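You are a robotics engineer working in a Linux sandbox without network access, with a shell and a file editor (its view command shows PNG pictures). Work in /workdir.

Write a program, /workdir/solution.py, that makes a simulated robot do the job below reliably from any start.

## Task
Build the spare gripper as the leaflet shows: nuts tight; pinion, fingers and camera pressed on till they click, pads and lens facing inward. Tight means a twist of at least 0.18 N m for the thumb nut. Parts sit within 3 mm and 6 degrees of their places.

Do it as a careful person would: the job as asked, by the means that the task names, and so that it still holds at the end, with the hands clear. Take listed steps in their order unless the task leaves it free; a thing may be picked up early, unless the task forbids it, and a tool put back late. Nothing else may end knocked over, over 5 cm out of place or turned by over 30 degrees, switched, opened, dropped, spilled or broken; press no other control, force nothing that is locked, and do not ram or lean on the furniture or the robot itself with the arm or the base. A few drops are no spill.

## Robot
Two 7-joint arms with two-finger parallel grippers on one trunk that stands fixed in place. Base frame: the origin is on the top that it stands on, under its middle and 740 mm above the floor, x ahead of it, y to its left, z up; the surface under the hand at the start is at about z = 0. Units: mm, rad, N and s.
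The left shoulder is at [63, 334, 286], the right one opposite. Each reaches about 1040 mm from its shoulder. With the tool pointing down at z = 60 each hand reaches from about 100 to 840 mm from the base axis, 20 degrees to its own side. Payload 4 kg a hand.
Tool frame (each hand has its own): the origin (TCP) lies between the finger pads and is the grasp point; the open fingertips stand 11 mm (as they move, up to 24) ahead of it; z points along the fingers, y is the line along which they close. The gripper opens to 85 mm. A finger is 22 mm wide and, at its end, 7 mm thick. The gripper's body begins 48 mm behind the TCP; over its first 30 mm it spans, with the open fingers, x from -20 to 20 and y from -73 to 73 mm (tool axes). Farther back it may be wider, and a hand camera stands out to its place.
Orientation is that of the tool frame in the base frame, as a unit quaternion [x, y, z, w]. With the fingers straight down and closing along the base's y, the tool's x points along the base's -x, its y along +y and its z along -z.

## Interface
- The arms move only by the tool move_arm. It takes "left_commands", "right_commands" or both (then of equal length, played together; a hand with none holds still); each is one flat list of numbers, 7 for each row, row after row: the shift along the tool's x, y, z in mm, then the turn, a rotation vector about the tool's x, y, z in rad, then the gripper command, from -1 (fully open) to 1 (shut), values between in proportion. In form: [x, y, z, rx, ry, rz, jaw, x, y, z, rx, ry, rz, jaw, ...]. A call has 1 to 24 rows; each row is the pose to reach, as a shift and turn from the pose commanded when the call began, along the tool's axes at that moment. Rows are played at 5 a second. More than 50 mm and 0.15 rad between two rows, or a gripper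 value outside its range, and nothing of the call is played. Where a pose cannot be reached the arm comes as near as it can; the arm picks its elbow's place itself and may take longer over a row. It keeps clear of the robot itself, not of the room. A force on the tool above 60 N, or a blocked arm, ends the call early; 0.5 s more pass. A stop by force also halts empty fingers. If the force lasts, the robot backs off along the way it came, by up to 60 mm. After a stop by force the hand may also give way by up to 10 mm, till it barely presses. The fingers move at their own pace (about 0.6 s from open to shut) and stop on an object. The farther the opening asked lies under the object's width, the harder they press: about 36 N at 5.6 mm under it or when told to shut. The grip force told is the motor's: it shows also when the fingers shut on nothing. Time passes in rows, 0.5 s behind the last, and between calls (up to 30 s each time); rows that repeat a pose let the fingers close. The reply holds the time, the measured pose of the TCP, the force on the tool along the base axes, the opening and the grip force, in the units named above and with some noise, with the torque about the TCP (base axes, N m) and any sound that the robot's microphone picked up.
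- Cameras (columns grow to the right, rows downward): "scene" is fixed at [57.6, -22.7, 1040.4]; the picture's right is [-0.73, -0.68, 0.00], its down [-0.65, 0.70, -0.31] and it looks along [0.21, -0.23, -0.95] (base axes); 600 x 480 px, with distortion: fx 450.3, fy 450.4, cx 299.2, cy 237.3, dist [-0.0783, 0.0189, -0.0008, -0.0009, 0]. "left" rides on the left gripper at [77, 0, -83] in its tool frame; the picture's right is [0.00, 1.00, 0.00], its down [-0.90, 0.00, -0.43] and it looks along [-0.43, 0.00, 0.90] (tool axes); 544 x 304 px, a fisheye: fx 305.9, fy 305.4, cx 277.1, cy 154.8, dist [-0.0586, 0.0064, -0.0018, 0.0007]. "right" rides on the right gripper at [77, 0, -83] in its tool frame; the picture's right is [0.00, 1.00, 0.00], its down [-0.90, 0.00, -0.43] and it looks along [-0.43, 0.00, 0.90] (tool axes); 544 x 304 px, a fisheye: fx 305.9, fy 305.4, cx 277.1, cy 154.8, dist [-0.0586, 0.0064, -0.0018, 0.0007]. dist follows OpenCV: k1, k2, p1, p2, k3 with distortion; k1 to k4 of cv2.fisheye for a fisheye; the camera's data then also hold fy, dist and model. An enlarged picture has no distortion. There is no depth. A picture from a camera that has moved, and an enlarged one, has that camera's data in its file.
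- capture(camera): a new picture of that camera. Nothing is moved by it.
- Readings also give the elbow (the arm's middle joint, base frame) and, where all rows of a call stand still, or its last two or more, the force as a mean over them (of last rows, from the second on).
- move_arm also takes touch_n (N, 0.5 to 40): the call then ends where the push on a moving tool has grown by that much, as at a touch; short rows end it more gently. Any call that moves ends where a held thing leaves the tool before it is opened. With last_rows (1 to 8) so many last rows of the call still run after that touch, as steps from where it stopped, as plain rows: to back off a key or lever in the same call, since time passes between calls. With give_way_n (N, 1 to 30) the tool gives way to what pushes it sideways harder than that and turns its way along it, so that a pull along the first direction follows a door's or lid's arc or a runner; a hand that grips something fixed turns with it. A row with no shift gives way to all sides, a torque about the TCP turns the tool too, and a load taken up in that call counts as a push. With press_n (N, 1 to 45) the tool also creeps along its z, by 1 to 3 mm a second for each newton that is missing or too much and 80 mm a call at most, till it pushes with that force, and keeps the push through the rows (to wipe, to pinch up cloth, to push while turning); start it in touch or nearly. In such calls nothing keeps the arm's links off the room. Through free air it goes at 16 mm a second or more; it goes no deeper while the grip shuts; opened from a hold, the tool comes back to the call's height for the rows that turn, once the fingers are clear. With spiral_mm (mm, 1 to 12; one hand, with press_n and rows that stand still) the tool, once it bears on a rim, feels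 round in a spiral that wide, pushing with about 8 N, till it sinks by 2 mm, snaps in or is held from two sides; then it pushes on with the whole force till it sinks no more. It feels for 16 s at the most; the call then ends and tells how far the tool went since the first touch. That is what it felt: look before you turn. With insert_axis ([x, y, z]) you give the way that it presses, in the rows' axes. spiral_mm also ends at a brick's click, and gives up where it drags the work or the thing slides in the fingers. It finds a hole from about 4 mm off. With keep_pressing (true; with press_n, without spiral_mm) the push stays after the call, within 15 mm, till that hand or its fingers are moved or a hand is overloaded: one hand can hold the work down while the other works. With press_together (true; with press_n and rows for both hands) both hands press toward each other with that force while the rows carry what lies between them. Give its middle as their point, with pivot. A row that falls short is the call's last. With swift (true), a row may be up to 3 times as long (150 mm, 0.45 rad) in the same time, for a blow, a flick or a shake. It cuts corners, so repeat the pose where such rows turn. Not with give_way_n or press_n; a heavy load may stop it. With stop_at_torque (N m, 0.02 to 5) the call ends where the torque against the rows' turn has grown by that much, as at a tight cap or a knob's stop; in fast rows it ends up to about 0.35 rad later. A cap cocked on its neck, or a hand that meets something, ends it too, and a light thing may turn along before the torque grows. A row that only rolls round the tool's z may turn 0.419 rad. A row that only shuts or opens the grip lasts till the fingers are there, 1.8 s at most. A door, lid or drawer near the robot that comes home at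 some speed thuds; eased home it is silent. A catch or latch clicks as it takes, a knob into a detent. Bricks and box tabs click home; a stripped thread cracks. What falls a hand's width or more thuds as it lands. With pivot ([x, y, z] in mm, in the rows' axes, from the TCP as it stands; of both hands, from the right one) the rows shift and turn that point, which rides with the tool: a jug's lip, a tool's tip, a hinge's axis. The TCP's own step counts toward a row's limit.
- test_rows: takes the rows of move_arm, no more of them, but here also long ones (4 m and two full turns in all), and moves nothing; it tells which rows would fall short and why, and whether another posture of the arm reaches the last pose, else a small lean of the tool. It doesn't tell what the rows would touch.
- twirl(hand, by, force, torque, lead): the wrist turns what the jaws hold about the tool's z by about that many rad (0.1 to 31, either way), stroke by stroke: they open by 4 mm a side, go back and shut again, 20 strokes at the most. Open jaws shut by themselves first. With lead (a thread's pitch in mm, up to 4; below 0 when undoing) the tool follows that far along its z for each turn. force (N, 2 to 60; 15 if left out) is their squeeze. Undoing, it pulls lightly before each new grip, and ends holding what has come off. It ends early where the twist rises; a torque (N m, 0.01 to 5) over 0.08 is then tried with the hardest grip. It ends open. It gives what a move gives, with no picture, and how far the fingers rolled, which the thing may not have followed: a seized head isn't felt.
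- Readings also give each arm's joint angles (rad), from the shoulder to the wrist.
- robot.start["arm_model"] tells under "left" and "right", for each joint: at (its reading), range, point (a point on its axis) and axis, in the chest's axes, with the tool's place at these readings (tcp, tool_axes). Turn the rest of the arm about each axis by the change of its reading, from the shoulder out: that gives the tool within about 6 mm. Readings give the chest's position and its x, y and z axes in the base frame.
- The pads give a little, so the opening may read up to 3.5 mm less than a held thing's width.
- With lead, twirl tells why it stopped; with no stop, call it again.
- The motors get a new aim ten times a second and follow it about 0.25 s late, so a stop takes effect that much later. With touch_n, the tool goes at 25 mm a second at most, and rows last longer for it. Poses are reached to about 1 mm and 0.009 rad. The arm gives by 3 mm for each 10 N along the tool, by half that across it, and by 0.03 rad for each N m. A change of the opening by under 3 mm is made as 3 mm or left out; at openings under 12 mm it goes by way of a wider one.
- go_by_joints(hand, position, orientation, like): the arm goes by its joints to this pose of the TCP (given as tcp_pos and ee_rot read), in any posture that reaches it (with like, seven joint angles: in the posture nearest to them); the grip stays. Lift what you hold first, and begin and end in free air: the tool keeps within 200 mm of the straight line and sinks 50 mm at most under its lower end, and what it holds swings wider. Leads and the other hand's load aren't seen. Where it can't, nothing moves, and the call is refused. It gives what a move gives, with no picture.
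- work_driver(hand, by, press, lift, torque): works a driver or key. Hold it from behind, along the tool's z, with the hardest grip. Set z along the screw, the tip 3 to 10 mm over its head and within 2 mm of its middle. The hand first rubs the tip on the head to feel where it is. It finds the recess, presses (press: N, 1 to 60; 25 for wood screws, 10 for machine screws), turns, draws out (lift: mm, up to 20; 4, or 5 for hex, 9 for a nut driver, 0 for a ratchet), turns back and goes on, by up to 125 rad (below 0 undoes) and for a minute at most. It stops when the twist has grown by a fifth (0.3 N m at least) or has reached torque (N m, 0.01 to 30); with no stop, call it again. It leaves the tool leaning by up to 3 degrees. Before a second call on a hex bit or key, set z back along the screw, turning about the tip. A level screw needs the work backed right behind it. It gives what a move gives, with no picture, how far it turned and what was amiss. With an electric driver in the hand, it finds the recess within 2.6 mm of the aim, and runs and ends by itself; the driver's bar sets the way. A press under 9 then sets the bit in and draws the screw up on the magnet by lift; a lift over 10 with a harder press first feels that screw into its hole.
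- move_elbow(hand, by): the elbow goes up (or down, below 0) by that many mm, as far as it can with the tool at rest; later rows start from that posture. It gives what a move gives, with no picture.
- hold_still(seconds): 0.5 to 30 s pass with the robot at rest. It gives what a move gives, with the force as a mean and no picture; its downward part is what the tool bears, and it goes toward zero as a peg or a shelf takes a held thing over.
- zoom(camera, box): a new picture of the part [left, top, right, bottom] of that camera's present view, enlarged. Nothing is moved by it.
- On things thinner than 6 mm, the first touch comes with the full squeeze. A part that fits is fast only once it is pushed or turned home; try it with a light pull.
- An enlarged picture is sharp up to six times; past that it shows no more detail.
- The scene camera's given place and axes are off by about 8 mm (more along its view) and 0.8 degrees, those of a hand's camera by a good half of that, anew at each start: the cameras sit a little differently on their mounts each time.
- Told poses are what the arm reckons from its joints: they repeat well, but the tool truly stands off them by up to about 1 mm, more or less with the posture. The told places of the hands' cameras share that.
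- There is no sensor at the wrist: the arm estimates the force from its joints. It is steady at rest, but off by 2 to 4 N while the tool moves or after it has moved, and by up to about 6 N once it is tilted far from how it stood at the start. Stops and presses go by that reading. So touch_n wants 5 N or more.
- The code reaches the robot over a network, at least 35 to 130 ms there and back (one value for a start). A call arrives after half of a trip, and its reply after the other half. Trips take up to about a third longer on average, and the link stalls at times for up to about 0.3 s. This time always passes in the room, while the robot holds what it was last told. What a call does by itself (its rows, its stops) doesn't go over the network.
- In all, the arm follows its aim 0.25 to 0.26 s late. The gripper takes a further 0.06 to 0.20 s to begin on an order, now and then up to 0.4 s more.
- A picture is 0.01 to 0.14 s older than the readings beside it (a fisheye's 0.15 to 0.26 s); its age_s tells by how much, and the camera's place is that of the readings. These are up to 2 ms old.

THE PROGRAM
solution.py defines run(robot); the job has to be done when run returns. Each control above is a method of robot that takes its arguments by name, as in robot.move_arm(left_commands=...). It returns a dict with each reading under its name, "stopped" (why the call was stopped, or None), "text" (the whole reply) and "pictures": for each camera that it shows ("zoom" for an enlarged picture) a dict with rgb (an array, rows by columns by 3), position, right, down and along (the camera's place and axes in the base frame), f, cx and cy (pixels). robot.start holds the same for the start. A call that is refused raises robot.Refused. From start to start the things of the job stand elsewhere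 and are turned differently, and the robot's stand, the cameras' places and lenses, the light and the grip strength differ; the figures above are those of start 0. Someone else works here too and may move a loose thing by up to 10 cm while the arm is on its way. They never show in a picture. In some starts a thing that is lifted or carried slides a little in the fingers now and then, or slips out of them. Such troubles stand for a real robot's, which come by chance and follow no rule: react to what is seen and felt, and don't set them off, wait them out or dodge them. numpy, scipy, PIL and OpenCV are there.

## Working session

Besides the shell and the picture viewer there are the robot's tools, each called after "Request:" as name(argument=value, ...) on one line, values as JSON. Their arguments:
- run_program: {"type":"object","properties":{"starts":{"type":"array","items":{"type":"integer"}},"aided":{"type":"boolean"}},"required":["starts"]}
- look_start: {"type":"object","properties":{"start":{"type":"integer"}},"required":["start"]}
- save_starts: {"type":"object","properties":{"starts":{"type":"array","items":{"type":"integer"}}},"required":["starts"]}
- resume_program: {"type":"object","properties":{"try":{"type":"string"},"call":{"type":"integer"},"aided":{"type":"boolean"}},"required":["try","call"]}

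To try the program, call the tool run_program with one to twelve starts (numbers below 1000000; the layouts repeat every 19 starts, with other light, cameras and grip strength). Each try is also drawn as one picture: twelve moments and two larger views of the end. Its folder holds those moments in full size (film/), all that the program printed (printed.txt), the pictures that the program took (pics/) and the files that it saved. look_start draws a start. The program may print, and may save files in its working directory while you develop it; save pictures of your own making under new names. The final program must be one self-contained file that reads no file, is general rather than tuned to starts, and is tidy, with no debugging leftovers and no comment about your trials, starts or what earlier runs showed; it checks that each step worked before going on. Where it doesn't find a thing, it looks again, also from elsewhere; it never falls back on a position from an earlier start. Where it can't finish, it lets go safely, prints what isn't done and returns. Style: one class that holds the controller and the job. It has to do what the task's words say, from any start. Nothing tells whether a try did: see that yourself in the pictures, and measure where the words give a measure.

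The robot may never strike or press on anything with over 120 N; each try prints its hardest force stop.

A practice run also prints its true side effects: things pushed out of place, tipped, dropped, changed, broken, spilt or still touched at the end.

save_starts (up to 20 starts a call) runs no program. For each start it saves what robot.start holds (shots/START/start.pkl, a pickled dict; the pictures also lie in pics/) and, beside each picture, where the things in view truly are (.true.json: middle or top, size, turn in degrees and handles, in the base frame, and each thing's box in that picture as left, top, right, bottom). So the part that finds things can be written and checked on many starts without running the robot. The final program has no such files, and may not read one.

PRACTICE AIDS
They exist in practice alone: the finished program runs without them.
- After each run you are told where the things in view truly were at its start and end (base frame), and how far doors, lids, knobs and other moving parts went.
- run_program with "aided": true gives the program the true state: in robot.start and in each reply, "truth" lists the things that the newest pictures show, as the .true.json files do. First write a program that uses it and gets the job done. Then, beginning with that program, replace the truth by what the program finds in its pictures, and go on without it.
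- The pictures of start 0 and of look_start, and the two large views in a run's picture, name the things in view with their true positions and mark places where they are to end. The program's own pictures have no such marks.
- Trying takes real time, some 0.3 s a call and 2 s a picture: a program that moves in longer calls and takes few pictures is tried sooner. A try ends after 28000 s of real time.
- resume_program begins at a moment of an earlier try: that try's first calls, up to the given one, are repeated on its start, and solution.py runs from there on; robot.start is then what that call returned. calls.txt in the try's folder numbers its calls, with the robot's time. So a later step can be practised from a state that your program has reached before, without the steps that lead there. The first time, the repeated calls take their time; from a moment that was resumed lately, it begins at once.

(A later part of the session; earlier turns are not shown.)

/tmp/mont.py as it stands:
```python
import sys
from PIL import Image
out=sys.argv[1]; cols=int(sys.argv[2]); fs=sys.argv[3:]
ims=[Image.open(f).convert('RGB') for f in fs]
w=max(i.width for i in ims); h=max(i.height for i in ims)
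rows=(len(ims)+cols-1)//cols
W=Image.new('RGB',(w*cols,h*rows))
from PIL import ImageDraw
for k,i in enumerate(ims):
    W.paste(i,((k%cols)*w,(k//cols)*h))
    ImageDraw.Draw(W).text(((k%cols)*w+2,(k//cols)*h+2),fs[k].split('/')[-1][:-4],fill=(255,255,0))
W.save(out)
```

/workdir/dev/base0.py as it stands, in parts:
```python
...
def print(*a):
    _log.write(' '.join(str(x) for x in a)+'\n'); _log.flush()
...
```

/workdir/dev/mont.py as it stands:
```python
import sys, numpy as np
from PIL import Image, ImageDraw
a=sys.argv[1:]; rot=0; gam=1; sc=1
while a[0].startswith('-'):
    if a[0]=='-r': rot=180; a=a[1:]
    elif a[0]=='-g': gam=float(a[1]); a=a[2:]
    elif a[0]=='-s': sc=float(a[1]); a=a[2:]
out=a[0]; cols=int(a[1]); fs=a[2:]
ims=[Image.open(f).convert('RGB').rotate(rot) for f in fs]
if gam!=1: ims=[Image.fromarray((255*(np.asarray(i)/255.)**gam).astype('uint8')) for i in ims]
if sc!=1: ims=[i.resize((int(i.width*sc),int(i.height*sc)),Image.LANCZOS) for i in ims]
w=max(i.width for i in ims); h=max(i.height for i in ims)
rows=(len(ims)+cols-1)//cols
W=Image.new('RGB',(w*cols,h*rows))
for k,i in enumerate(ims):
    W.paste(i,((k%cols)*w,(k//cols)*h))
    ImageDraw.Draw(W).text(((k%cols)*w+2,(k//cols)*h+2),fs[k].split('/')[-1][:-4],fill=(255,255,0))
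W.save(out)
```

```bash
cd /workdir; cat src/cc_find.py src/ef_look.py; sed -n 754,810p runs/029_start64/log.txt | cut -c1-220; ls runs/029_start64 | grep -E "f11[3-9]|f12|ident" | tr '\n' ' '
```

```text
# ---------------------------------------------------------------- finding things by colour
# Tones are lightness, warmth and greenness: logarithms of colour ratios, counted from the bare table's.

TONES = np.array([[1 / 3, 1, -0.5], [1 / 3, 0, 1], [1 / 3, -1, -0.5]], np.float32)
MAT_TONES = ((MAT, (0.1, 0.47, 0.04)), (NEXT_MAT, (0.0, 0.25, 0.15)))
PAINTS = {"dark": ((-9, 0.05, -0.1), (-0.2, 0.36, 0.07)), "grey": ((-0.9, 0.1, -0.1), (0.4, 0.35, 0.07)),
          "steel": ((-0.7, 0.09, -0.1), (9, 0.39, 0.07)), "cream": ((-0.6, 0.2, -0.1), (9, 0.41, 0.07)),
          "brass": ((-9, 0.68, 0.12), (9, 9, 9)), "orange": ((-9, 0.75, -9), (9, 9, 0.14)),
          "blue": ((-9, -9, -9), (9, -0.12, 9)), "label": ((-9, 0.05, -0.1), (-0.9, 0.6, 0.09))}


def inset(rectangle, x, y):
    """How far points lie inside of a rectangle."""
    return np.minimum.reduce([x - rectangle[0], rectangle[1] - x, y - rectangle[2], rectangle[3] - y])


def bluest(view):
    """The tone of the bare table: that of the coolest large patch of a picture."""
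    tones = cv2.resize(view.image, None, fx=1 / 6, fy=1 / 6, interpolation=cv2.INTER_AREA).reshape(-1, 3) @ TONES
    return np.median(tones[tones[:, 1] < np.percentile(tones[:, 1], 5) + 0.1], 0)


def tones_at(view, points):
    """Lightness, warmth and greenness at rows of points; not a number where the picture doesn't show them."""
    pixels = project(view, points)
    tones = sample(cv2.GaussianBlur(view.image, (0, 0), 1.5), pixels) @ TONES - bluest(view)
    return np.moveaxis(np.where(within(view, pixels)[..., None], tones, np.nan), -1, 0)


def find_bench(views):
    """The housing's frame, roughly, from where the pictures show the table and the two mats."""
    ground = np.dstack([*np.meshgrid(*[np.arange(-1600, 1601, 10)] * 2), np.zeros((321, 321))])
    colours = 0
    for view in views:
        light, warmth, green = tones_at(view, ground)
        colours = colours + np.dstack([np.abs(warmth) < 0.09, (np.abs(warmth - 0.49) < 0.12) & (green < 0.1) & (light > -0.4),
                                       (np.abs(warmth - 0.26) < 0.14) & (green > 0.1)]).astype(np.float32)
    best = Record(score=-np.inf)
    for yaw in np.arange(0, 360, 2.5):
        x, y, _ = np.moveaxis(apply(turn(Z, -yaw), ground[80:-80, 80:-80]), -1, 0)
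        layout = np.select([inset(area, x, y)[..., None] > 0 for area in (MAT, NEXT_MAT, TABLE)],
                           np.array([(-3, 3, -1), (-3, -1, 3), (1, -2, -1)]), np.array((-2, 0, -1)))
        scores = cv2.matchTemplate(np.minimum(colours, 1), layout.astype(np.float32), cv2.TM_CCORR)
        if scores.max() > best.score:
            best = Record(score=scores.max(), T=shift(*ground[80:-80, 80:-80].reshape(-1, 3)[scores.argmax()]) @ turn(Z, yaw))
    return best.T


def find_housing(view, frame, blinds):
    """Fits the housing to a picture, searching round a rough pose."""
    scale = view.f[0] / np.linalg.norm(frame[:3, 3] - view.T[:3, 3])
    edges, shifts, fits = edge_maps(view, 2.5 * scale), np.mgrid[-60:61:3, -60:61:3, 0:1].reshape(3, -1).T, []
    for yaw in range(-6, 7, 2):
        T = frame @ turn(Z, yaw)
        scores = edge_scores(view, edges, outline(HOUSING, T, view, blinds, 5 * scale), T, shifts)
        fits.append(fit_pose(HOUSING, shift(*shifts[scores.argmax()]) @ T, [view], [5, 5, 1, 0.1, 0.1, 2],
                             (5, 4, 3, 2, 1), blinds))
    return max(fits, key=merit)


def find_leaflet(views, frame):
    """Fits the leaflet that stands behind the kit, beginning where paper borders best on bare table."""
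    up = np.linspace(0.05, 0.6, 8)[:, None] * [0, 133, 266] - [0, 97, 0]
    border = np.r_[np.linspace((-195, -97, 0), (195, -97, 0), 20), up - 210 * X, up + 210 * X]
    outward = np.repeat([-Y, -X, X], (20, 8, 8), 0)
    poses = np.array([frame @ shift(x, y) @ turn(Z, yaw) for x in range(-200, 231, 12) for y in range(280, 481, 12)
                      for yaw in range(-20, 21, 4)])
    scores = 0
    for view in views:
        bare = [np.abs(tones_at(view, (border + side * outward) @ poses[:, :3, :3].transpose(0, 2, 1)
                                + poses[:, None, :3, 3])[1]) for side in (9, -9)]
        scores = scores + ((bare[0] < 0.1) & (bare[1] > 0.14)).sum(1)
    return fit_pose(LEAFLET, poses[scores.argmax()], views, [12, 12, 0.1, 0.1, 0.1, 4], (12, 6, 3, 2))


def shadow_mask(view, blinds):
    """The pixels that the (shape, pose) pairs cover."""
    mask = np.zeros(view.size[::-1], np.float32)
    for form, T in blinds:
        for beads in form.frames:
            points = apply(T, beads)
            pixels = project(view, points[(points - view.T[:3, 3]) @ view.T[:3, 2] > 32])
            if len(pixels) > 2:
                cv2.fillConvexPoly(mask, cv2.convexHull(pixels.round().astype(np.int32)), 1)
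    return mask


def top_view(view, frame, centre, half, cell, height=3.0):
    """A picture laid flat on a square of the bench, with what differs there from the bare bench."""
    steps = np.arange(-half, half + 1, cell)
    x, y = np.meshgrid(centre[0] + steps, centre[1] + steps)
    points = apply(frame, np.stack([x, y, np.full_like(x, height)], 2))
    pixels = project(view, points)
    scale = view.f[0] / np.linalg.norm(points[len(x) // 2, len(x) // 2] - view.T[:3, 3])
    tones = sample(cv2.GaussianBlur(view.image, (0, 0), max(0.5 * cell * scale, 0.5)), pixels) @ TONES - view.table
    seen = within(view, pixels, 1) & (sample(view.mask, pixels) < 0.01) & (inset(TABLE, x, y) > 8)
    bare, rim = np.zeros_like(tones), np.zeros_like(seen)
    for mat, tone in MAT_TONES:
        bare[inset(mat, x, y) > 0] = tone
        rim |= np.abs(inset(mat, x, y)) < 3 + 3 / scale
    odd = tones - bare
    sheen = cv2.medianBlur(np.clip(128 + 200 * odd[..., 1] * seen, 0, 255).astype(np.uint8), int(55 / cell) * 2 + 1)
    warmer = odd[..., 1] - np.clip((sheen - 128.0) / 200, -0.06, 0.1)
    strong = (tones[..., 1] > 0.7) | (tones[..., 1] < -0.15) | (tones[..., 0] < -0.85) | (tones[..., 0] > 0.55)
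    return Record(x=x, y=y, points=points, tones=tones, odd=odd, known=seen & (strong | ~rim),
                  thing=seen & (strong | ~rim & (np.abs(warmer) > 0.07)))


def table_tone(top, earlier):
    """The bare table's tone in a top view that counts from an earlier one; that stays if too little bench shows."""
    odd = top.odd[top.known]
    if len(odd) < 150:
        return earlier
    warmths = np.linspace(-0.5, 0.5, 51)
    alike = np.abs(odd[:, 1] - warmths[:, None]) < 0.05
    return earlier + np.median(odd[alike[alike.sum(1).argmax()]], 0)


def painted(top, paints):
    """Where a top view shows a thing of one of these paints."""
    ranges = [PAINTS[paint] for paint in paints if paint in PAINTS]
    return top.thing & np.any([((top.tones > low) & (top.tones < high)).all(2) for low, high in ranges], 0)


def blobs(top, cell):
    """Patches of a top view that may be parts, each with the kinds that its colour allows."""
    found, solid = [], np.ones((int(5 / cell) + 1,) * 2, np.uint8)
    for paints in (("brass",), ("orange",), ("blue",), ("dark", "grey", "steel", "cream")):
        labels, count = ndimage.label(cv2.morphologyEx(painted(top, paints).astype(np.uint8), cv2.MORPH_OPEN, solid))
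        for label in np.flatnonzero(np.bincount(labels.ravel())[1:] * cell ** 2 > 110) + 1:
            patch = labels == label
            kinds = [kind for kind in KINDS.values() if kind.paint in paints and painted(top, [kind.paint])[patch].mean() > 0.2]
            found.append(Record(points=top.points[patch], kinds=kinds))
    return found


def match_outlines(kind, poses, views, tops, frame):
    """Slides the shadows of poses over top views; gives each one's best score and the pose moved to that place."""
    solids = [corners for corners, paint in kind.form.solids if paint != "hole"]
    ends, corners = np.cumsum([len(c) for c in solids])[:-1], np.concatenate(solids)
    found = []
    for T in poses:
        if kind.paint == "steel" and abs(T[2, 2]) > 0.6:  # Its sides mirror the bench, so only the upper face shows.
            body = solids[0]
            ends, corners = [], body[(body[:, 2] - body[:, 2].mean()) * T[2, 2] > 0]
        elif kind.paint == "steel":
            ends, corners = [], solids[0]
        score, pull, firmness = 0.0, np.zeros(3), np.diag([1e-4, 1e-4, 0.01])
        middle = apply(T, kind.form.middle)
        for view, top in zip(views, tops):
            eye, points = view.T[:3, 3], np.r_[apply(T, corners), [middle]]
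            flat = eye + (points - eye) * ((top.points[0, 0, 2] - eye[2]) / (points[:, 2] - eye[2]))[:, None]
            cells = apply(inverse(frame), flat)[:, :2] / top.cell
            cells -= cells.min(0)
            stamp = np.zeros(np.minimum(cells.max(0)[::-1].astype(int) + 2, top.x.shape), np.float32)
            for part in np.split((16 * cells[:-1]).astype(np.int32), ends):
                cv2.fillConvexPoly(stamp, cv2.convexHull(part), 1, shift=4)
            fits = cv2.matchTemplate(top.evidence, stamp, cv2.TM_CCORR)
            best = np.unravel_index(fits.argmax(), fits.shape)
            spot = top.points[0, 0] + frame[:3, :2] @ (cells[-1] + best[::-1]) * top.cell
            across = np.eye(3) - np.outer(unit(spot - eye), unit(spot - eye))
            score, pull, firmness = score + fits[best] * top.cell ** 2, pull + across @ (spot - middle), firmness + across
        found.append(Record(score=score, T=shift(*np.linalg.solve(firmness, pull)) @ T))
    return sorted(found, key=lambda guess: -guess.score)


def distinct(kind, guesses, degrees, count):
    """The first few guesses that are turned differently from each other."""
    kept = []
    for guess in guesses:
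        if len(kept) < count and all(gap(nearest_alike(kind, guess.T, k.T), k.T)[1] > degrees for k in kept):
            kept.append(guess)
    return kept


def merit(fit):
    """By how many mm a fit's edges are borne out more than by chance."""
    return (fit.share - 0.5) * fit.length


def recognise(kind, views, frame, near, spread, blinds):
    """Poses of a part that lies within `spread` of a point of the surface under it, the likeliest first."""
    form, cell, tops = kind.form, max(kind.form.radius / 30, 1.0), []
    for view in views:
        away = near - view.T[:3, 3]
        spot = apply(inverse(frame), near + away * min(form.radius / 2, 20) / -away[2])
        top = top_view(view, frame, spot, 1.4 * form.radius + spread, cell, near[2])
        top.cell, own = cell, painted(top, set(kind.look.paints))
        top.evidence = np.where(own, 1, np.where(top.thing, -0.1, -0.7) * top.known).astype(np.float32)
        tops.append(top)
    tilts = [turn(apply(turn(Z, azimuth), X), tilt) for azimuth in range(0, 360, 45) for tilt in (14, 28)]
    guesses = []
    for rest in rests(kind.name):
        period = kind.period if abs(rest[2, 2]) > 0.99 else 360
        yaws = np.linspace(0, period, int(period * form.radius / 350) + 1, endpoint=False)
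        poses = [shift(*near) @ turn(Z, yaw) @ rest for yaw in yaws]
        guesses.append(distinct(kind, match_outlines(kind, poses, views, tops, frame), 40, 2))
    upright, guesses = guesses[0][0], sorted(sum(guesses, []), key=lambda guess: -guess.score)
    leaning = []
    for guess in distinct(kind, [upright] + guesses, 1, 4):
        middle = shift(*apply(guess.T, form.middle))
        poses = [middle @ tilt @ inverse(middle) @ guess.T for tilt in tilts]
        leaning += match_outlines(kind, poses, views, tops, frame)[:2]
    guesses = distinct(kind, [upright] + guesses[:7] + leaning, 5, 16)
    guesses = [guess for guess in guesses if guess.score > 0.6 * max(g.score for g in guesses) > 0]
    scales = [view.f[0] / np.linalg.norm(near - view.T[:3, 3]) for view in views]
    maps = [edge_maps(view, 1.2 * scale) for view, scale in zip(views, scales)] if guesses else []
    shifts = np.mgrid[-6:6.1:1.5, -6:6.1:1.5, -4:4.1:2].reshape(3, -1).T
    fits = []
    for guess in guesses:
        scores = sum(edge_scores(view, edges, outline(kind.look, guess.T, view, blinds, 2.5 * scale), guess.T, shifts)
                     for view, edges, scale in zip(views, maps, scales))
        T = shift(*shifts[(scores * (1 - 0.01 * np.linalg.norm(shifts, axis=1))).argmax()]) @ guess.T
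        fits.append(fit_pose(kind.look, T, views, [8, 8, 6, 12, 12, 12], (3.5, 2, 1.2), blinds))
    spins = (0, 1 / 3, 2 / 3) if len(kind.alike) > 4 else (0,)
    fits = [fit_pose(kind.look, fit.T @ turn(Z, spin * kind.period), views, [6, 6, 4, 8, 8, 8], (1.2, 0.7, 0.4), blinds)
            for fit in distinct(kind, sorted(fits, key=merit, reverse=True), 4, 4) for spin in spins]
    for fit in fits:
        inside = [(sample(shadow_mask(view, [(kind.look, fit.T)]), project(view, top.points)) > 0.5) & top.known
                  for view, top in zip(views, tops)]
        filled = sum((top.thing & cells).sum() for top, cells in zip(tops, inside)) / max(np.sum(inside), 1)
        beads = apply(fit.T, form.beads)
        shown = max((within(view, project(view, beads)) & ~hidden(view, beads, view.blinds + blinds)).mean() for view in views)
        fit.share -= 0.7 * max((0.7 if kind.paint == "steel" else 0.87) - filled, 0) + max(0.6 - shown, 0)
    return distinct(kind, sorted(fits, key=merit, reverse=True), 20, 2)
    # ------------------------------------------------------------ finding the bench and the parts

    def settle(self):
        self.call("hold_still", seconds=0.5)

    def refine(self, thing, T, views, slack, schedule):
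        """A thing's pose as pictures show it, with the share of its edges that they bear out."""
        blinds = self.blinds(thing)
        if self.load:
            blinds.append((self.load.part.form, self.tool() @ inverse(self.load.grip)))
        return fit_pose(thing.kind.look if hasattr(thing, "kind") else thing.form, T, views, slack, schedule, blinds)

    def inspect(self, points, distance, without, views=(), count=2):
        """Adds pictures of some points, each from another side."""
        views = list(views)
        for _ in range(count):
            self.go_look(points, distance, views, without)
            self.settle()
            views.append(self.shoot(points, 25))
        return views

    def lay_out(self, frame, keep_out, doubt=0.0):
        """Takes the bench to stand round a pose of the housing, with a space that the arms keep out of."""
        self.housing, self.site = Record(form=HOUSING, T=frame), frame
        self.floors = [Record(form=form, T=frame) for form in FLOORS]
        self.bounds = [Record(form=form, T=frame @ shift(-doubt, -doubt)) for form in WALLS]
        self.bounds.append(Record(form=shape([(keep_out, "unknown")]), T=frame))
        self.fixed = [self.housing] + [Record(form=form, T=frame) for form in FITTINGS + [RAILS]]

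    def find_kit(self):
        """Finds the housing and the leaflet, at first from high above all that stands on the bench."""
        views = [make_view(picture) for picture in self.robot.start["pictures"].values()]
< truncated 55 characters >00, 0, 265)
        for _ in range(5):
            self.lay_out(find_bench(views + close), everywhere, 45)
            self.choose_rests()
            self.go_look(apply(self.site, HOUSING.corners), 430, close, (self.housing,))
            self.settle()
            close.append(self.shoot())
            fit = find_housing(close[-1], self.site, self.blinds(self.housing))
            if fit.share > 0.68:
                break
        else:
            raise RuntimeError("the housing was not found")
        self.lay_out(fit.T, box(-360, 380, 210, 560, 0, 270))
        views = []
        for _ in range(3):
            self.go_look(apply(self.site, slab(-150, 150, 250, 330, 0)), 430, views)
            self.settle()
            views.append(self.shoot())
            leaflet = find_leaflet(close + views, self.site)
            if leaflet.share > 0.62 and leaflet.length > 900:
                self.bounds.pop()
                self.fixed.append(Record(form=ROUND_LEAFLET, T=leaflet.T))
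                break
        views = self.inspect(apply(self.site, HOUSING.corners), 300, (self.housing,))
        self.site = self.housing.T = self.refine(self.housing, self.site, views, [3, 3, 2, 0.1, 0.1, 2], (4, 3, 2, 1, 0.6)).T
        self.choose_rests()

    def lay_flat(self, view, without=()):
        """Masks all known things in a picture and takes the table's tone from the rest; gives its top view."""
        limbs = [(LIMB, shift(*centre)) for hand, q in view.joints.items()
                 for centre in ball_centres(self.arms[hand], q[None])[0, :7 if hand == view.hand else None]]
        blinds = [(form, T) for form, T in self.blinds(*without) if form is not RAILS]
        view.mask, view.table = shadow_mask(view, view.blinds + limbs + blinds), self.table[view.hand]
        eye, ray = view.T[:3, 3], view.T[:3, :3] @ np.r_[(view.size / 2 - view.centre) / view.f, 1]
        centre, half = apply(inverse(self.site), eye - ray * eye[2] / ray[2]), min(eye[2] * 300 / view.f[0], 320)
        view.table = self.table[view.hand] = table_tone(top_view(view, self.site, centre, half, 4), view.table)
        return top_view(view, self.site, centre, half, 2)

    def identify(self, kinds, views, near, spread, without=()):
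        """Fits of these kinds of part to what pictures show about a point, the likeliest first."""
        fits = []
        for view in views:
            self.lay_flat(view, without)
        for kind in kinds:
            for floor in kind.floors:
                found = recognise(kind, views, self.site, np.r_[near[:2], floor], spread, self.blinds(*without))
                fits += [Record(**vars(fit), kind=kind) for fit in found]
        return sorted(fits, key=merit, reverse=True)

    def loose(self, kind):
        return [part for part in self.parts if part.kind is kind and not among(part, self.placed.values())]

    def lacking(self, kinds):
        """Whether fewer parts of one of these kinds are known than the leaflet needs."""
        return any(sum(part.kind is kind for part in self.parts) < sum(step.kind is kind for step in STEPS) for kind in kinds)

    def forget(self, part):
        self.parts = [other for other in self.parts if other is not part]
        self.lost_at = apply(part.T, part.form.middle)

    def spot_parts(self, view):
        """Adds the parts that a wide picture shows and that aren't known yet; gives the points that it has shown."""
        tried = []
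        while True:
            top = self.lay_flat(view)
            patches = [patch for patch in blobs(top, 2) if self.lacking(patch.kinds)
                       and all(np.linalg.norm(patch.points.mean(0) - centre) > 12 for centre in tried)]
            if not patches:
                return top.points[ndimage.minimum_filter(within(view, project(view, top.points)), 15) & top.known]
            patch = max(patches, key=lambda patch: len(patch.points))
            tried.append(patch.points.mean(0))
            close = self.shoot(patch.points, 20)
            near = tried[-1] + (view.T[:3, 3] - tried[-1]) * 12 / view.T[2, 3]
            spread = 15 + np.linalg.norm(patch.points - tried[-1], axis=1).max() / 2
            fits = self.identify(patch.kinds, [close], near, spread)
            if fits and fits[0].share > FAIR_SHARE + 0.06:
                part = Record(kind=fits[0].kind, form=fits[0].kind.form, T=fits[0].T, regrips=0, tries=0)
                if not any(other.kind is part.kind and clash(part, other) for other in self.parts):
                    self.parts.append(part)

    def survey(self, kinds, near):
        """Looks over the bench, beginning near a point, till all parts of these kinds are known."""
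        x, y = np.mgrid[-440:480:20, -320:380:20].reshape(2, -1)
        cells = apply(self.site, np.c_[x, y, np.full(len(x), 8)])
        cells = cells[np.min([clearance(thing.form, thing.T, cells, 20) for thing in self.fixed + self.stand], 0) > 10]
        around = np.linalg.norm(cells[:, None] - cells, axis=2) < 150
        looks, views = np.zeros(len(cells)), []
        while self.lacking(kinds) and len(views) < 20:
            patch = around[(around @ (np.exp(-np.linalg.norm(cells - near, axis=1) / 200) * 0.08 ** looks)).argmax()]
            self.go_look(cells[patch], 380, [view for view in views if within(view, project(view, cells[patch])).mean() > 0.6])
            self.settle()
            views.append(self.shoot())
            seen = cKDTree(self.spot_parts(views[-1])).query(cells)[0] < 8
            looks += np.maximum(seen, 0.4 * patch)

    def locate(self, kind):
        """A loose part of a kind, measured from two sides, or from more where its pose is in doubt."""
        for _ in range(4):
            self.survey([kind], self.lost_at)
            if not self.loose(kind):
                self.parts = list(self.placed.values())
                break
            part = min(self.loose(kind), key=lambda part: part.tries)
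            views, points = [], apply(part.T, part.form.corners)
            for count in (2, 1):
                views = self.inspect(points, 190 + part.form.radius, (part,), views, count)
                fits = self.identify([part.kind], views, points.mean(0), 25, (part,))
                fits.append(self.refine(part, part.T, views, [4, 4, 4, 6, 6, 6], (4, 3, 2, 1, 0.7, 0.4)))
                best, *others = distinct(part.kind, sorted(fits, key=merit, reverse=True), 20, 2)
                doubt = any(merit(fit) > 0.9 * merit(best) for fit in others)
                if best.share < 0.55 or best.share > FAIR_SHARE + 0.04 and not doubt:
                    break
            if best.share > FAIR_SHARE:
                part.T = best.T
                self.parts = [other for other in self.parts
                              if other is part or among(other, self.placed.values()) or not clash(part, other)]
                return part
            self.forget(part)
        raise RuntimeError(f"no {kind.name} was found")
===== camera 1261.60
  #696 1264.90 go_by r  [ 92.2  185.23 203.28] lean 29 F [-0.3, 1.1, -1.4] M [-0.29, -0.23, 0.18] w 85.20 g 0.00 [-0.28  0.51 -0.04  1.67  0.35  1.38  2.5 ] 
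  #697 1267.50 go_by r  [373.59  74.97 120.49] lean 29 F [0.7, 0.7, 0.6] M [-0.21, 0.07, -0.05] w 85.20 g 0.00 [-0.98  0.94 -0.01  1.12  0.31  1.51  2.5 ] 
  #698 1268.60 hold_ r {'seconds': 0.5} [373.39  75.17 120.99] lean 30 F [-0.5, 0.7, 0.3] M [-0.19, -0.12, 0.11] w 85.20 g 0.00  
  #700 1273.80 go_by r  [384.57 -33.41 120.58] lean 30 F [1.1, -0.2, 0.8] M [-0.22, 0.12, -0.06] w 85.20 g 0.10 [-1.67  0.72  0.02  1.59 -0.57  1.09  1.02] 
  #701 1275.00 hold_ r {'seconds': 0.5} [384.47 -33.01 120.78] lean 30 F [1.1, -0.3, 0.8] M [-0.24, 0.11, -0.07] w 85.20 g 0.10  
ident 113 [365.  20.  17.] ['camera'] camera 0.53/14 camera 0.50/1 TRUE [ 1.2 -0.5  6.1] tilt 0 cpu 1.10
fit 114 camera share 0.74 len 443 change [ 0.01  0.4  -0.39  0.09  0.36  0.1 ]
LOCATED camera [359.68  12.42  15.74] tilt 1 TRUE [-3.5  3.9 -0.2] tilt 0
plan 2.03 right leans 7.86 7.45 w 38 gc 0.00 hov 75 to [-0.22 60.58 87.  ] cpu 0.36
  #703 1287.00 go_by r  [356.94   8.91 104.87] lean 8 F [0.5, -0.3, 0.3] M [-0.17, -0.03, -0.08] w 85.20 g 0.00 [-1.34  0.56 -0.    1.84 -0.15  0.64 -2.28] 
  #704 1288.20 move_ r  [356.94   8.91 104.87] lean 8 F [0.5, -0.3, 0.2] M [-0.16, -0.01, -0.09] w 49.90 g 0.10  
  #705 1288.20 test_ r  [356.94   8.91 104.87] lean 8 F [0.5, -0.3, 0.2] M [-0.16, -0.01, -0.09] w 49.90 g 0.10  every row is in reach
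  #706 1289.30 move_ r  [356.92   9.59  84.77] lean 8 F [1.7, 0.0, 0.6] M [-0.12, 0.26, -0.1] w 49.90 g 0.20  
fit 115 camera share 0.78 len 193 change [ 0.13 -0.88  0.04 -0.03 -0.04 -0.14]
  #708 1290.30 move_ r  [357.02   9.59  85.17] lean 8 F [1.7, 0.0, 0.6] M [-0.13, 0.24, -0.09] w 49.90 g 0.00  
  #709 1293.40 move_ r {'touch_n': 10} [357.46   9.44  30.07] lean 8 F [0.3, -0.8, 1.5] M [0.04, -0.06, -0.01] w 49.90 g 0.10  
  #710 1294.90 move_ r  [357.36   9.44  30.37] lean 8 F [0.3, -0.9, 1.7] M [0.07, -0.04, 0.01] w 37.90 g 42.80  
  #711 1296.50 move_ r {'touch_n': 18} [357.48   9.16  50.67] lean 8 F [-0.4, 0.4, 2.1] M [-0.14, -0.03, 0.05] w 37.90 g 43.20  
  #712 1298.10 move_ r  [356.44   8.91 105.37] lean 8 F [1.5, -0.5, -0.7] M [-0.21, 0.0, -0.17] w 37.90 g 42.60  
load 116 True share 0.76 [ 0.05 -0.1   0.08 -0.57 -0.05 -0.29] TRUE [-4.6  4.3 -0.4] tilt 0
  #714 1306.70 go_by r  [ -0.42  62.87 172.1 ] lean 7 F [0.5, 0.5, 0.1] M [-0.42, -0.16, -0.07] w 37.90 g 42.70 [-0.43  0.07 -0.05  2.31  0.06  0.88  0.33] 
  #715 1306.70 test_ r  [ -0.42  62.87 172.1 ] lean 7 F [0.5, 0.5, 0.1] M [-0.42, -0.16, -0.07] w 37.90 g 42.70  every row is in reach
  #716 1307.90 hold_ r {'seconds': 0.5} [ -0.32  62.87 172.  ] lean 7 F [0.6, 0.5, 0.0] M [-0.41, -0.17, -0.08] w 37.90 g 42.80  
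fit 117 housing share 0.74 len 1194 change [ 0.09 -0.07  0.08 -0.   -0.01 -0.1 ]
fit 118 bracket share 0.93 len 129 change [0.42 0.33 0.   0.26 0.   0.  ]
load 119 True share 0.85 [ 0.71 -0.    3.01  0.01 -1.93 -0.  ] TRUE [ 4.4 -0.2 -0.7] tilt 3
  #720 1307.90 test_ r  [ -0.26  62.72 172.05] lean 7 F [0.6, 0.5, 0.0] M [-0.41, -0.17, -0.08] w 37.90 g 42.80  every row is in reach
  #721 1310.40 move_ r  [  0.3   61.29 132.55] lean 6 F [0.3, 1.9, 1.1] M [-0.35, -0.04, -0.02] w 37.90 g 42.80  
  #722 1312.30 move_ r {'touch_n': 6} [  0.89  62.18 121.05] lean 5 F [1.5, 0.2, 1.3] M [-0.16, 0.12, -0.04] w 37.90 g 42.40  stopped in row 5 (right hand): TOUCH
left [0.42 0.72 1.6 ]
  #723 1313.30 move_ r  [  0.89  62.08 121.05] lean 6 F [1.4, 0.2, 1.3] M [-0.18, 0.14, -0.06] w 46.80 g 0.10  
  #724 1314.50 move_ r  [ -0.36  61.62 171.65] lean 7 F [0.1, -1.0, 0.6] M [-0.02, -0.03, -0.14] w 46.80 g 0.00  
  #725 1315.80 go_by r  [  0.88  60.84 200.65] lean 0 F [-0.6, -0.3, -0.8] M [-0.22, -0.12, 0.07] w 46.80 g 0.10 [-0.4  -0.09  0.04  2.34  0.01  0.9   0.44] 
  #726 1317.00 move_ r  [  0.97  61.04 200.65] lean 0 F [-0.5, -0.3, -0.9] M [-0.22, -0.1, 0.06] w 0.00 g 31.70  
  #727 1317.00 test_ r  [  0.97  61.04 200.65] lean 0 F [-0.5, -0.3, -0.9] M [-0.22, -0.1, 0.06] w 0.00 g 31.70  every row is in reach
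  #728 1318.60 move_ r  [  0.72  60.8  149.55] lean 0 F [0.4, 1.0, 0.1] M [-0.23, 0.07, 0.06] w 0.00 g 32.20  
  #729 1320.00 move_ r {'touch_n': 6} [  1.01  61.4  142.45] lean 0 F [0.2, 1.4, 3.0] M [-0.35, 0.01, -0.08] w 0.00 g 32.40  stopped in row 3 (right hand): TOUCH
left [0.36 0.19 1.76]
  #730 1321.80 move_ r {'press_n': 14} [  1.11  61.8  142.25] lean 0 F [-0.4, 1.0, 13.7] M [-0.31, 0.16, 0.01] w 0.00 g 32.90  
left [0.46 0.59 1.56]
  #731 1323.60 move_ r {'press_n': 22} [  1.01  62.4  141.35] lean 0 F [0.0, 1.6, 22.8] M [-0.1, 0.25, 0.04] w 0.00 g 33.10  heard: snap
left [0.36 1.19 0.66]
  #732 1324.80 move_ r  [  0.17  59.73 193.96] lean 0 F [0.5, 0.1, 0.0] M [-0.31, 0.04, 0.04] w 0.00 g 31.90  
  #733 1326.30 move_ r  [  0.27  59.93 193.75] lean 0 F [0.5, 0.1, 0.1] M [-0.33, 0.06, 0.04] w 85.20 g 0.00  
  #734 1327.10 move_ r  [  0.27  59.93 193.75] lean 0 F [0.4, 0.2, 0.1] M [-0.35, 0.04, 0.05] w 85.20 g 0.00  
  #735 1328.70 go_by r  [  0.3   68.68 254.75] lean 0 F [0.1, -0.9, -0.8] M [-0.1, 0.06, 0.11] w 85.20 g 0.10 [-0.39 -0.16  0.04  2.19  0.01  1.11  0.42] 
  #736 1329.90 hold_ r {'seconds': 0.5} [  0.4   68.78 254.55] lean 0 F [0.1, -0.9, -0.8] M [-0.07, 0.05, 0.1] w 85.20 g 0.00  
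  #738 1338.90 go_by r  [ 60.88  14.29 238.93] lean 30 F [0.8, -0.2, -1.3] M [-0.15, -0.07, 0.05] w 85.20 g 0.00 [-1.15  0.17  0.08  2.06 -0.28  1.37 -2.35] 
  #739 1340.10 hold_ r {'seconds': 0.5} [ 60.88  14.29 238.93] lean 30 F [0.6, -0.2, -1.3] M [-0.15, -0.08, 0.05] w 85.20 g 0.20  
fit 120 housing share 0.79 len 1596 change [ 0.82 -0.43  0.36 -0.02 -0.01  0.02]
CHECK 121 camera [0.16 0.68 0.  ] tilt 0.5 share 0.81 clicked True TRUE [ 5.1  1.  -0.9] tilt 0
SAVED camera call 740
===== clearing the hands 1340.10
FINAL motor [-1.   0.4  0.9]/0 pinion [-1.   0.4  1.2]/0 1rack [ 0.  -0.3  1. ]/0 2rack [0.1 1.2 1. ]/0 cover [-1.   0.4  1.6]/0 1nut [-0.   0.6  1. ]/0 2nut [0.2 0.3 1.1]/0 1finger [0.7 0.4 1.3]/0 2finger [-0.5  0.5  1.
  #741 1346.70 go_by r  [ 169.77 -276.08  420.45] lean 0 F [1.0, 0.0, 0.9] M [0.05, -0.04, -0.02] w 85.20 g 0.00 [-0.4  -0.39  1.18  1.56  0.36  1.73 -0.49] 
  #742 1347.90 go_by l  [-750.55  172.44  421.07] lean 0 F [1.2, -0.6, 2.0] M [0.21, 0.08, -0.1] w 85.20 g 0.10 [ 0.15 -0.04  0.15  1.53  0.    1.64  0.  ] 
f003_0_ident.jpg f003_0_ident.v f004_0_ident.jpg f004_0_ident.v f005_0_ident.jpg f005_0_ident.v f006_0_ident.jpg f006_0_ident.v f007_0_ident.jpg f007_0_ident.v f008_0_ident.jpg f008_0_ident.v f009_0_ident.jpg f009_0_ident.v f011_0_ident.jpg f011_0_ident.v f012_0_ident.jpg f012_0_ident.v f013_0_ident.jpg f013_0_ident.v f015_0_ident.jpg f015_0_ident.v f016_0_ident.jpg f016_0_ident.v f017_0_ident.jpg f017_0_ident.v f019_0_ident.jpg f019_0_ident.v f022_0_ident.jpg f022_0_ident.v f023_0_ident.jpg f023_0_ident.v f023_1_ident.jpg f023_1_ident.v f031_0_ident.jpg f031_0_ident.v f031_1_ident.jpg f031_1_ident.v f040_0_ident.jpg f040_0_ident.v f040_1_ident.jpg f040_1_ident.v f048_0_ident.jpg f048_0_ident.v f048_1_ident.jpg f048_1_ident.v f056_0_ident.jpg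 f056_0_ident.v f056_1_ident.jpg f056_1_ident.v f064_0_ident.jpg f064_0_ident.v f064_1_ident.jpg f064_1_ident.v f073_0_ident.jpg f073_0_ident.v f073_1_ident.jpg f073_1_ident.v f082_0_ident.jpg f082_0_ident.v f082_1_ident.jpg f082_1_ident.v f091_0_ident.jpg f091_0_ident.v f091_1_ident.jpg f091_1_ident.v f096_0_ident.jpg f096_0_ident.v f096_1_ident.jpg f096_1_ident.v f105_0_ident.jpg f105_0_ident.v f105_1_ident.jpg f105_1_ident.v f113_0_ident.jpg f113_0_ident.v f113_1_ident.jpg f113_1_ident.v f114_0_camera.jpg f114_0_camera.v f114_1_camera.jpg f114_1_camera.v f115_0_camera.jpg f115_0_camera.v f116_load_camera.jpg f116_load_camera.v f117_0_housing.jpg f117_0_housing.v f118_0_bracket.jpg f118_0_bracket.v f119_load_camera.jpg f119_load_camera.v f120_0_housing.jpg f120_0_housing.v f120_1_housing.jpg f120_1_housing.v f121_0_check.jpg f121_0_check.v f121_1_check.jpg f121_1_check.v 
```

```bash
cd /workdir; cat src/f_work.py
```

```text
    # ------------------------------------------------------------ measuring

    def sight_housing(self, views):
        """Takes the housing, with all that is fitted to it, to be where these pictures show it."""
        fit = self.refine(self.housing, self.site, views, [1, 1, 0.7, 0.1, 0.1, 0.3], (3, 2, 1, 0.7, 0.5))
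        change = (fit.T if fit.share > 0.5 and gap(fit.T, self.site)[0] < 4 else self.site) @ inverse(self.housing.T)
        for thing in [self.housing, *self.placed.values()]:
            thing.T = change @ thing.T

    def measure_load(self):
        """Measures how the part lies between the jaws; tells whether it was made out there."""
        kind, grip = self.load.part.kind, self.load.grip
        points = np.r_[apply(inverse(grip), kind.form.corners), box(-15, 15, 0, 0, 10, 40)]
        view = self.shoot(apply(self.tool(), points), 20)
        fit = fit_grip(kind, view, grip, 0.3)
        if fit.share < 0.8:
            slid = find_grip(kind, view, grip)
            fit = slid if slid.share > fit.share + 0.12 and merit(slid) > merit(fit) + 5 else fit
        if fit.share > 0.5:
            self.load.grip = fit.grip
        return fit.share > 0.5

    def seat_of(self, step):
        return (self.placed[step.on] if step.on else self.housing).T @ step.seat

    def sight_base(self, step):
        """Measures the fitted part that a step builds on, if the camera sees enough of it."""
        base = self.placed[step.on]
        top = base.form.corners[base.form.corners[:, 2] > base.form.high[2] - 12]
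        tilt = 1.5 if base.kind is BRACKET else 0.02
        fit = self.refine(base, base.T, [self.shoot(apply(base.T, top), 25)], [1, 1, 0.02, tilt, tilt, 0.5], (2, 1, 0.5, 0.3))
        if fit.share > 0.55:
            base.T = fit.T

    # ------------------------------------------------------------ taking and putting

    def grasp(self, part, plan):
        """Closes the jaws on a part, after a last look at it; gives the pose over it."""
        way, name = plan.take, part.kind.name
        self.hover(way, plan.grip.width + TAKE_SPREAD)
        self.glide([way.near] * 2)
        view = self.shoot(apply(part.T, part.form.corners), 20)
        fit = self.refine(part, part.T, [view], [1, 1, 0.15, 0.3, 0.3, 1], (3, 1.5, 0.8, 0.5, 0.3))
        in_view = fit.length > 30
        if in_view and fit.share < 0.5:
            self.failed.pop()
            self.forget(part)
            raise RuntimeError(f"the {name} is not where it was")
        part.T = (fit.T if in_view else part.T) @ way.same
        goal = part.T @ plan.grip.T
        near, over = goal @ inverse(way.T) @ np.array([way.near, way.over])
        if not (self.glide(near) and self.glide([over, goal], 5, touch_n=10)):
            raise RuntimeError(f"the hand met something on its way down to the {name}")
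        off = twist_of(inverse(goal) @ self.tool())[:3]
        self.set_jaws(0)
        if not -4 < self.width() - plan.grip.width < 2:
            raise RuntimeError(f"the jaws did not close on the {name} as planned")
        self.load = Record(part=part, grip=plan.grip.T @ shift(off[0], 0, off[2]), width=self.width())
        return over

    def take(self, part, plan):
        """Grips a part and lifts it."""
        over = self.grasp(part, plan)
        if not (self.glide(over, 5, touch_n=18) and self.glide(plan.take.hover, 12) and self.holding()):
            raise RuntimeError(f"the {part.kind.name} did not come up with the hand")
        if not self.measure_load():
            raise RuntimeError(f"the {part.kind.name} lies askew in the jaws")
        self.failed.pop()

    def slide(self, part, distance):
        """Moves a fitted part along the racks' guides."""
        plan = self.transfer(part, part.T, part.T, TAKE_WEIGHT, {})
        if not plan:
            raise RuntimeError(f"no way to move the {part.kind.name}")
        self.grasp(part, plan)
        self.glide(shift(*distance * part.T[:3, 0]) @ self.aim[self.hand], 0.5, touch_n=15)
        self.let_go()

    def holding(self):
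        return self.load is not None and abs(self.width() - self.load.width) < 2.5

    def let_go(self):
        """Opens the jaws and goes back up the way that the hand came down."""
        self.load.part.T = self.tool() @ inverse(self.load.grip)
        width, self.load = self.width(), None
        self.set_jaws(width + 1 + SPREAD)
        self.glide([shift(*LIFT * upward(self.tool())) @ self.aim[self.hand], self.way.hover])
        self.failed.pop()

    def line_up(self, target):
        """The tool's pose that sets the part in the jaws on a target; None if it has slid too far for that."""
        if not self.measure_load():
            return None
        part = self.load.part
        held = self.tool() @ inverse(self.load.grip)
        target = nearest_alike(part.kind, target, held)
        if len(part.kind.alike) > 4:
            target = target @ turn(Z, heading(inverse(target) @ held))
        goal = target @ self.load.grip
        room = min(self.hand_room(goal, self.load.width + spread, self.things() + self.floors) for spread in (0, SPREAD))
        return goal if room > -1 and gap(goal, self.tool())[1] < 30 and self.reachable(self.line(goal, 25)) else None

    def height_over(self, goal):
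        return self.tool()[2, 3] - goal[2, 3]

    def press(self, force, seconds, **options):
        """Pushes straight down."""
        self.play([self.aim[self.hand]] * round(5 * seconds), press_n=force,
                  insert_axis=(-self.aim[self.hand][2, :3]).tolist(), **options)

    def lower(self, goal, entry):
        """Lowers the tool with care to a little under a pose, or till it touches."""
        if not self.glide(shift(z=entry + 4) @ goal, 15):
            raise RuntimeError("the hand met something on its way down")
        self.glide(shift(z=-2.5) @ goal, 4, touch_n=6)

    def set_down(self, way, target):
        """Lowers the part in the jaws till it touches the bench, and leaves it there."""
        self.hover(way)
        self.settle()
        goal = self.line_up(target)
        goal, entry = (way.T, 25) if goal is None else (goal, 4)
        self.lower(goal, entry)
        if self.height_over(goal) > entry or not self.holding():
            raise RuntimeError("the spot for setting down is not free")
        self.let_go()

    def insert(self, step, way):
        """Guides the part in the jaws into its seat, feeling for the opening if need be, and lets go."""
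        self.hover(way)
        for _ in range(3):
            self.settle()
            self.sight_housing([self.shoot()])
            if step.on:
                self.sight_base(step)
            goal = self.line_up(shift(z=step.thread) @ self.seat_of(step))
            if goal is None:
                raise RuntimeError(f"the {step.kind.name} has slid too far in the jaws")
            self.lower(goal, step.entry)
            for height, options in ((2.5, {}), (step.caught, {"spiral_mm": 2.5})):
                if self.height_over(goal) > height and self.holding():
                    self.press(8, 1.6, **options)
            if not self.holding():
                raise RuntimeError(f"the {step.kind.name} slipped out of the jaws")
            if self.height_over(goal) <= step.caught:
                return self.let_go()
            self.glide([shift(z=step.entry + 4) @ goal, way.hover], 10)
            self.swing(self.hand, self.joints(), way.hover)
        raise RuntimeError(f"the {step.kind.name} does not go in")

    def push(self, part, step):
        """Presses on a part with the shut fingertips, harder each time, till it clicks."""
        part.T = nearest_alike(part.kind, part.T, self.seat_of(step))
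        top, things, found = apply(part.T, step.button or part.kind.top), self.things(), []
        top[2] += max(self.seat_of(step)[2, 3] - part.T[2, 3], 0)
        for pitch in (0, 10, 20, 30, 40):
            for hand, yaw, side in itertools.product(HANDS, range(0, 360, 30), (1, -1) if pitch else (0,)):
                T = shift(*top + 3 * Z) @ turn(Z, yaw) @ OVER @ turn(Y, side * pitch) @ shift(8 * side, 0, -tip(0))
                way = self.access(hand, T, 0, 0, things)
                if way:
                    found.append((pitch / 10 + (way.costs + self.effort(hand, way.q)).min(), way))
            if found and min(cost for cost, _ in found) < pitch / 10 + 2.5:
                break
        if not found:
            raise RuntimeError(f"no way to press on the {part.kind.name}")
        way = min(found, key=lambda pair: pair[0])[1]
        self.hover(way, 0)
        self.lower(shift(z=-5) @ way.T, 5)
        for force in (14, 22, 32, 44) if step.button else (12,):
            self.press(force, 1.2)
            if self.clicked:
                break
        self.glide(way.hover)
        self.set_jaws(OPEN)
        self.failed.pop()

    # ------------------------------------------------------------ nuts

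    def plan_strokes(self, nut, seat):
        """The way down to a nut from which the hand can turn it farthest, and that turn to either side."""
        things, best = self.things(nut), Record(cost=np.inf)
        for pitch, side, hand in itertools.product((0, 12, 18, 24, 30, 36), (1, -1), HANDS):
            if pitch / 12 > best.cost or side < 0 == pitch:
                continue
            depth = 6.5 - 7 * np.sin(np.radians(pitch))
            grip = shift(z=9) @ OVER @ turn(Y, side * pitch) @ shift(z=depth - tip(25))
            poses = [seat @ turn(Z, yaw) @ grip for yaw in range(0, 360, 15)]
            rings = [postures(self.arms[hand], T) for T in poses]
            rings = [q[self.room(hand, q, things, whole=False) > 15]
                     if len(q) and self.hand_room(T, 25 + SPREAD, things) > 0.5 else q[:0] for q, T in zip(rings, poses)]
            for k, T in enumerate(poses):
                way = len(rings[k]) and self.access(hand, T, 25, SPREAD, things)
                if way:
                    start = way.q[way.costs.argmin()]
                    way.q, way.costs = way.q[[way.costs.argmin()]], np.array([way.cost])
                    sweep = 15 * min(chain(start, [rings[(k + s * n) % 24] for n in range(7)]) - 1 for s in (1, -1))
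                    cost = pitch / 12 + 150 / max(sweep, 1e-3) + way.cost / 2 + 0.7 * (hand != self.hand)
                    if sweep >= 15 and cost < best.cost:
                        best = Record(cost=cost, way=way, sweep=min(sweep, 85))
        if best.cost == np.inf:
            raise RuntimeError("no room to turn the nut")
        return best.way, best.sweep

    def tighten(self, nut, step):
        """Runs a nut down its stud stroke by stroke, till it keeps standing against the hardest grip."""
        way, sweep = self.plan_strokes(nut, self.seat_of(step))
        before = self.housing.T
        self.hover(way, 25 + SPREAD)
        self.sight_housing([self.shoot()])
        middle = shift(z=0.8) @ self.housing.T @ inverse(before) @ way.T
        axis = shift(*self.seat_of(step)[:3, 3])

        def arc(first, last):
            angles = np.linspace(first, last, 2 + int(abs(last - first) / 8))[1:]
            return [axis @ shift(z=a / 200) @ turn(Z, a) @ inverse(axis) @ middle for a in angles]

        if not (self.glide(shift(z=24) @ middle) and self.glide(middle, 5, touch_n=10)):
            raise RuntimeError("the hand met something on its way down to the nut")
        while not (self.reachable(arc(0, sweep)) and self.reachable(arc(0, -sweep))):
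            sweep -= 15
            if sweep < 15:
                raise RuntimeError("the arm cannot turn the nut")
        at, turned, stood = 0.0, 0.0, 0
        while stood < 3:
            if turned > 360 * (step.thread + 6):
                raise RuntimeError("the nut turns without getting tight")
            self.play(arc(at, sweep))
            self.set_jaws(0)
            if abs(self.width() - 25.5) > 2.5:
                raise RuntimeError("the nut is not between the jaws")
            at, widths = sweep, []
            for end in (20 - sweep, 10 - sweep, -sweep):
                stopped = not self.play(arc(at, end), stop_at_torque=TIGHT_TORQUE) and self.now["stopped"]
                at = heading(self.tool() @ inverse(middle))
                widths.append(self.width())
                if stopped:
                    break
            stood = stood + 1 if stopped or np.ptp(widths) > 0.55 else max(stood - 1, 0)
            turned += sweep - at
            self.set_jaws(25 + SPREAD)
        self.play(arc(at, 0))
        self.glide(way.hover)
        self.failed.pop()

    # ------------------------------------------------------------ the job

    def place_of(self, step):
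        """Where the leaflet wants a step's part to end."""
        return next((self.place_of(base) for base in STEPS if base.name == step.on), self.housing.T) @ step.seat

    def check(self, part, step):
        """Measures a part from two sides: how far its middle is off its place; None if neither seen nor heard there."""
        self.set_jaws(OPEN)
        views, points = [], apply(self.seat_of(step), part.form.corners[part.form.corners[:, 2] > part.form.high[2] - 20])
        for _ in range(2):
            self.go_look(points, 250, views, (part,))
            self.settle()
            views.append(self.shoot(np.r_[points, apply(self.housing.T, HOUSING.corners)]))
        self.sight_housing(views)
        place = self.place_of(step)
        seat = nearest_alike(part.kind, self.seat_of(step), part.T)
        starts = [seat @ turn(Z, spin * part.kind.period) for spin in ((0, 1 / 3, 2 / 3) if len(part.kind.alike) > 4 else (0,))]
        starts += [seat @ shift(x) for x in (-4, 4) if part.kind.slides]
        fit = max((self.refine(part, shift(z=height) @ start, views, [2, 2, 3, 2, 2, 4], (3, 2, 1, 0.7, 0.5))
                   for height, start in itertools.product((0, 3, 6), starts)), key=merit)
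        T = nearest_alike(part.kind, fit.T, place)
        off = apply(inverse(place) @ T, part.form.middle) - part.form.middle
        if fit.share < 0.5 or np.hypot(off[0] * (not part.kind.slides), off[1]) > 3:
            return np.zeros(3) if self.clicked else None
        part.T = T
        return off * [1, 1, not self.clicked]

    def fit_part(self, step):
        """Takes a part of the step's kind to its seat."""
        for _ in range(5):
            part = self.locate(step.kind)
            part.tries += 1
            plan = self.plan(part, shift(z=step.thread) @ self.seat_of(step))
            if not plan:
                for other in [*self.parts, part]:
                    if gap(other.T, part.T)[0] < 150 and not among(other, self.placed.values()):
                        self.forget(other)
                raise RuntimeError(f"no way to grip the {step.kind.name}")
            self.take(part, plan)
            if gap(plan.target, self.seat_of(step))[0] < 15:
                self.clicked = False
                self.insert(step, plan.put)
                return part
            part.regrips += 1
            self.set_down(plan.put, plan.target)
            part.tries -= 1.01
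        raise RuntimeError(f"the {step.kind.name} cannot be gripped the right way")

    def do(self, step):
        """Carries out a step of the leaflet, or goes on with it if its part already stands on its seat."""
        off = self.check(self.begun, step) if self.begun else None
        if off is None:
            self.begun = None
            self.begun, off = self.fit_part(step), np.zeros(3)
        part = self.begun
        if step.thread:
            self.tighten(part, step)
        elif step.button and not self.clicked or off[2] > LOOSE:
            self.push(part, step)
        off = self.check(part, step)
        for _ in range(3):
            if off is not None and part.kind.slides and abs(off[0]) > 2 and off[2] < LOOSE:
                self.slide(part, -off[0])
                off = self.check(part, step)
        if off is None or np.abs(off).max() > LOOSE or step.button and not self.clicked:
            self.misfits += 1
            if self.misfits % 2 == 0 and not (self.clicked or step.thread):
                self.begun = None
            raise RuntimeError(f"the {step.name} does not sit in its place")
        place = self.place_of(step)
        part.T = place @ shift(*off[:2]) @ turn(Z, heading(inverse(place) @ part.T))
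        self.placed[step.name], self.begun, self.misfits = part, None, 0

    def back_off(self):
        """After a mishap: lifts the hand clear, and sets down what it still holds."""
        self.settle()
        self.aim[self.hand] = self.tool()
        if self.load and not self.holding():
            self.forget(self.load.part)
            self.load, self.lost_at = None, self.tool()[:3, 3] * [1, 1, 0]
        if not self.load:
            self.set_jaws(max(self.width() + SPREAD, 25))
        if self.way and self.height_over(self.way.hover) < -10:
            self.glide([shift(*LIFT * upward(self.tool())) @ self.tool(), self.way.hover], 10)
        for _ in range(4):
            if self.room(self.hand, self.joints()[None], self.things(), self.load)[0] < MARGIN:
                self.glide(shift(*25 * upward(self.tool())) @ self.aim[self.hand], 10)
        if self.load:
            self.put_aside()

    def put_aside(self):
        """Sets the part in the jaws down on a free spot: so that it rests, or else as it hangs from the hand."""
        part, grip = self.load.part, Record(T=self.load.grip, width=self.load.width)
        hanging, spots = OVER @ inverse(grip.T), self.free_spots(part)
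        hanging = shift(z=max(-apply(hanging, part.form.corners)[:, 2].min(), tip(grip.width) + 1)) @ hanging
        for rest in [shift(z=drop) @ rest for rest in rests(part.kind.name) for drop in (0, 2)] + [hanging]:
            found = [(way.total + self.effort(self.hand, way.q).min(), way, T) for T in self.places(part, spots, rest)
                     for way in self.ways(self.hand, part, grip, T, False, TAKE_WEIGHT)]
            if found:
                return self.set_down(*min(found, key=lambda choice: choice[0])[1:])
        raise RuntimeError(f"no place to set the {part.kind.name} down")

    def get_ready(self):
        """Measures both cameras, and finds the kit and its parts."""
        if not self.rest:
            for hand in HANDS:
                self.calibrate(hand)
        if not self.parts:
            self.find_kit()
        self.lost_at = self.site[:3, 3]
        self.survey(KINDS.values(), self.lost_at)

    def withdraw(self):
        for hand, q in self.rest.items():
            self.travel(hand, q)

    def attempt(self, name, action, *arguments):
        """Runs an action, anew after each mishap; tells whether it worked."""
        self.failed, self.shunned = [], []
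        for _ in range(ATTEMPTS):
            try:
                if self.troubled:
                    self.back_off()
                self.troubled = True
                action(*arguments)
                self.troubled = False
                return True
            except RuntimeError as trouble:
                self.report(f"{name}: {trouble}")
        return False

    def build(self):
        """Does the whole job, and takes the hands clear."""
        if self.attempt("getting ready", self.get_ready):
            all(self.attempt(step.name, self.do, step) for step in STEPS)
        self.attempt("clearing the hands", self.withdraw)
        left = [step.name for step in STEPS if step.name not in self.placed]
        self.report("Not done: " + ", ".join(left) if left else "The gripper is built.")

    def report(self, text):
        print(text)
```

```bash
cd /workdir/runs/029_start64; python ../../dev/mont.py -s 0.6 /tmp/m.png 3 f022_0_ident.jpg f114_0_camera.jpg f114_1_camera.jpg f115_0_camera.jpg f116_load_camera.jpg f119_load_camera.jpg f121_0_check.jpg f121_1_check.jpg; python -c "
from PIL import Image; print(Image.open('/tmp/m.png').size)"
```

```text
(978, 978)
```

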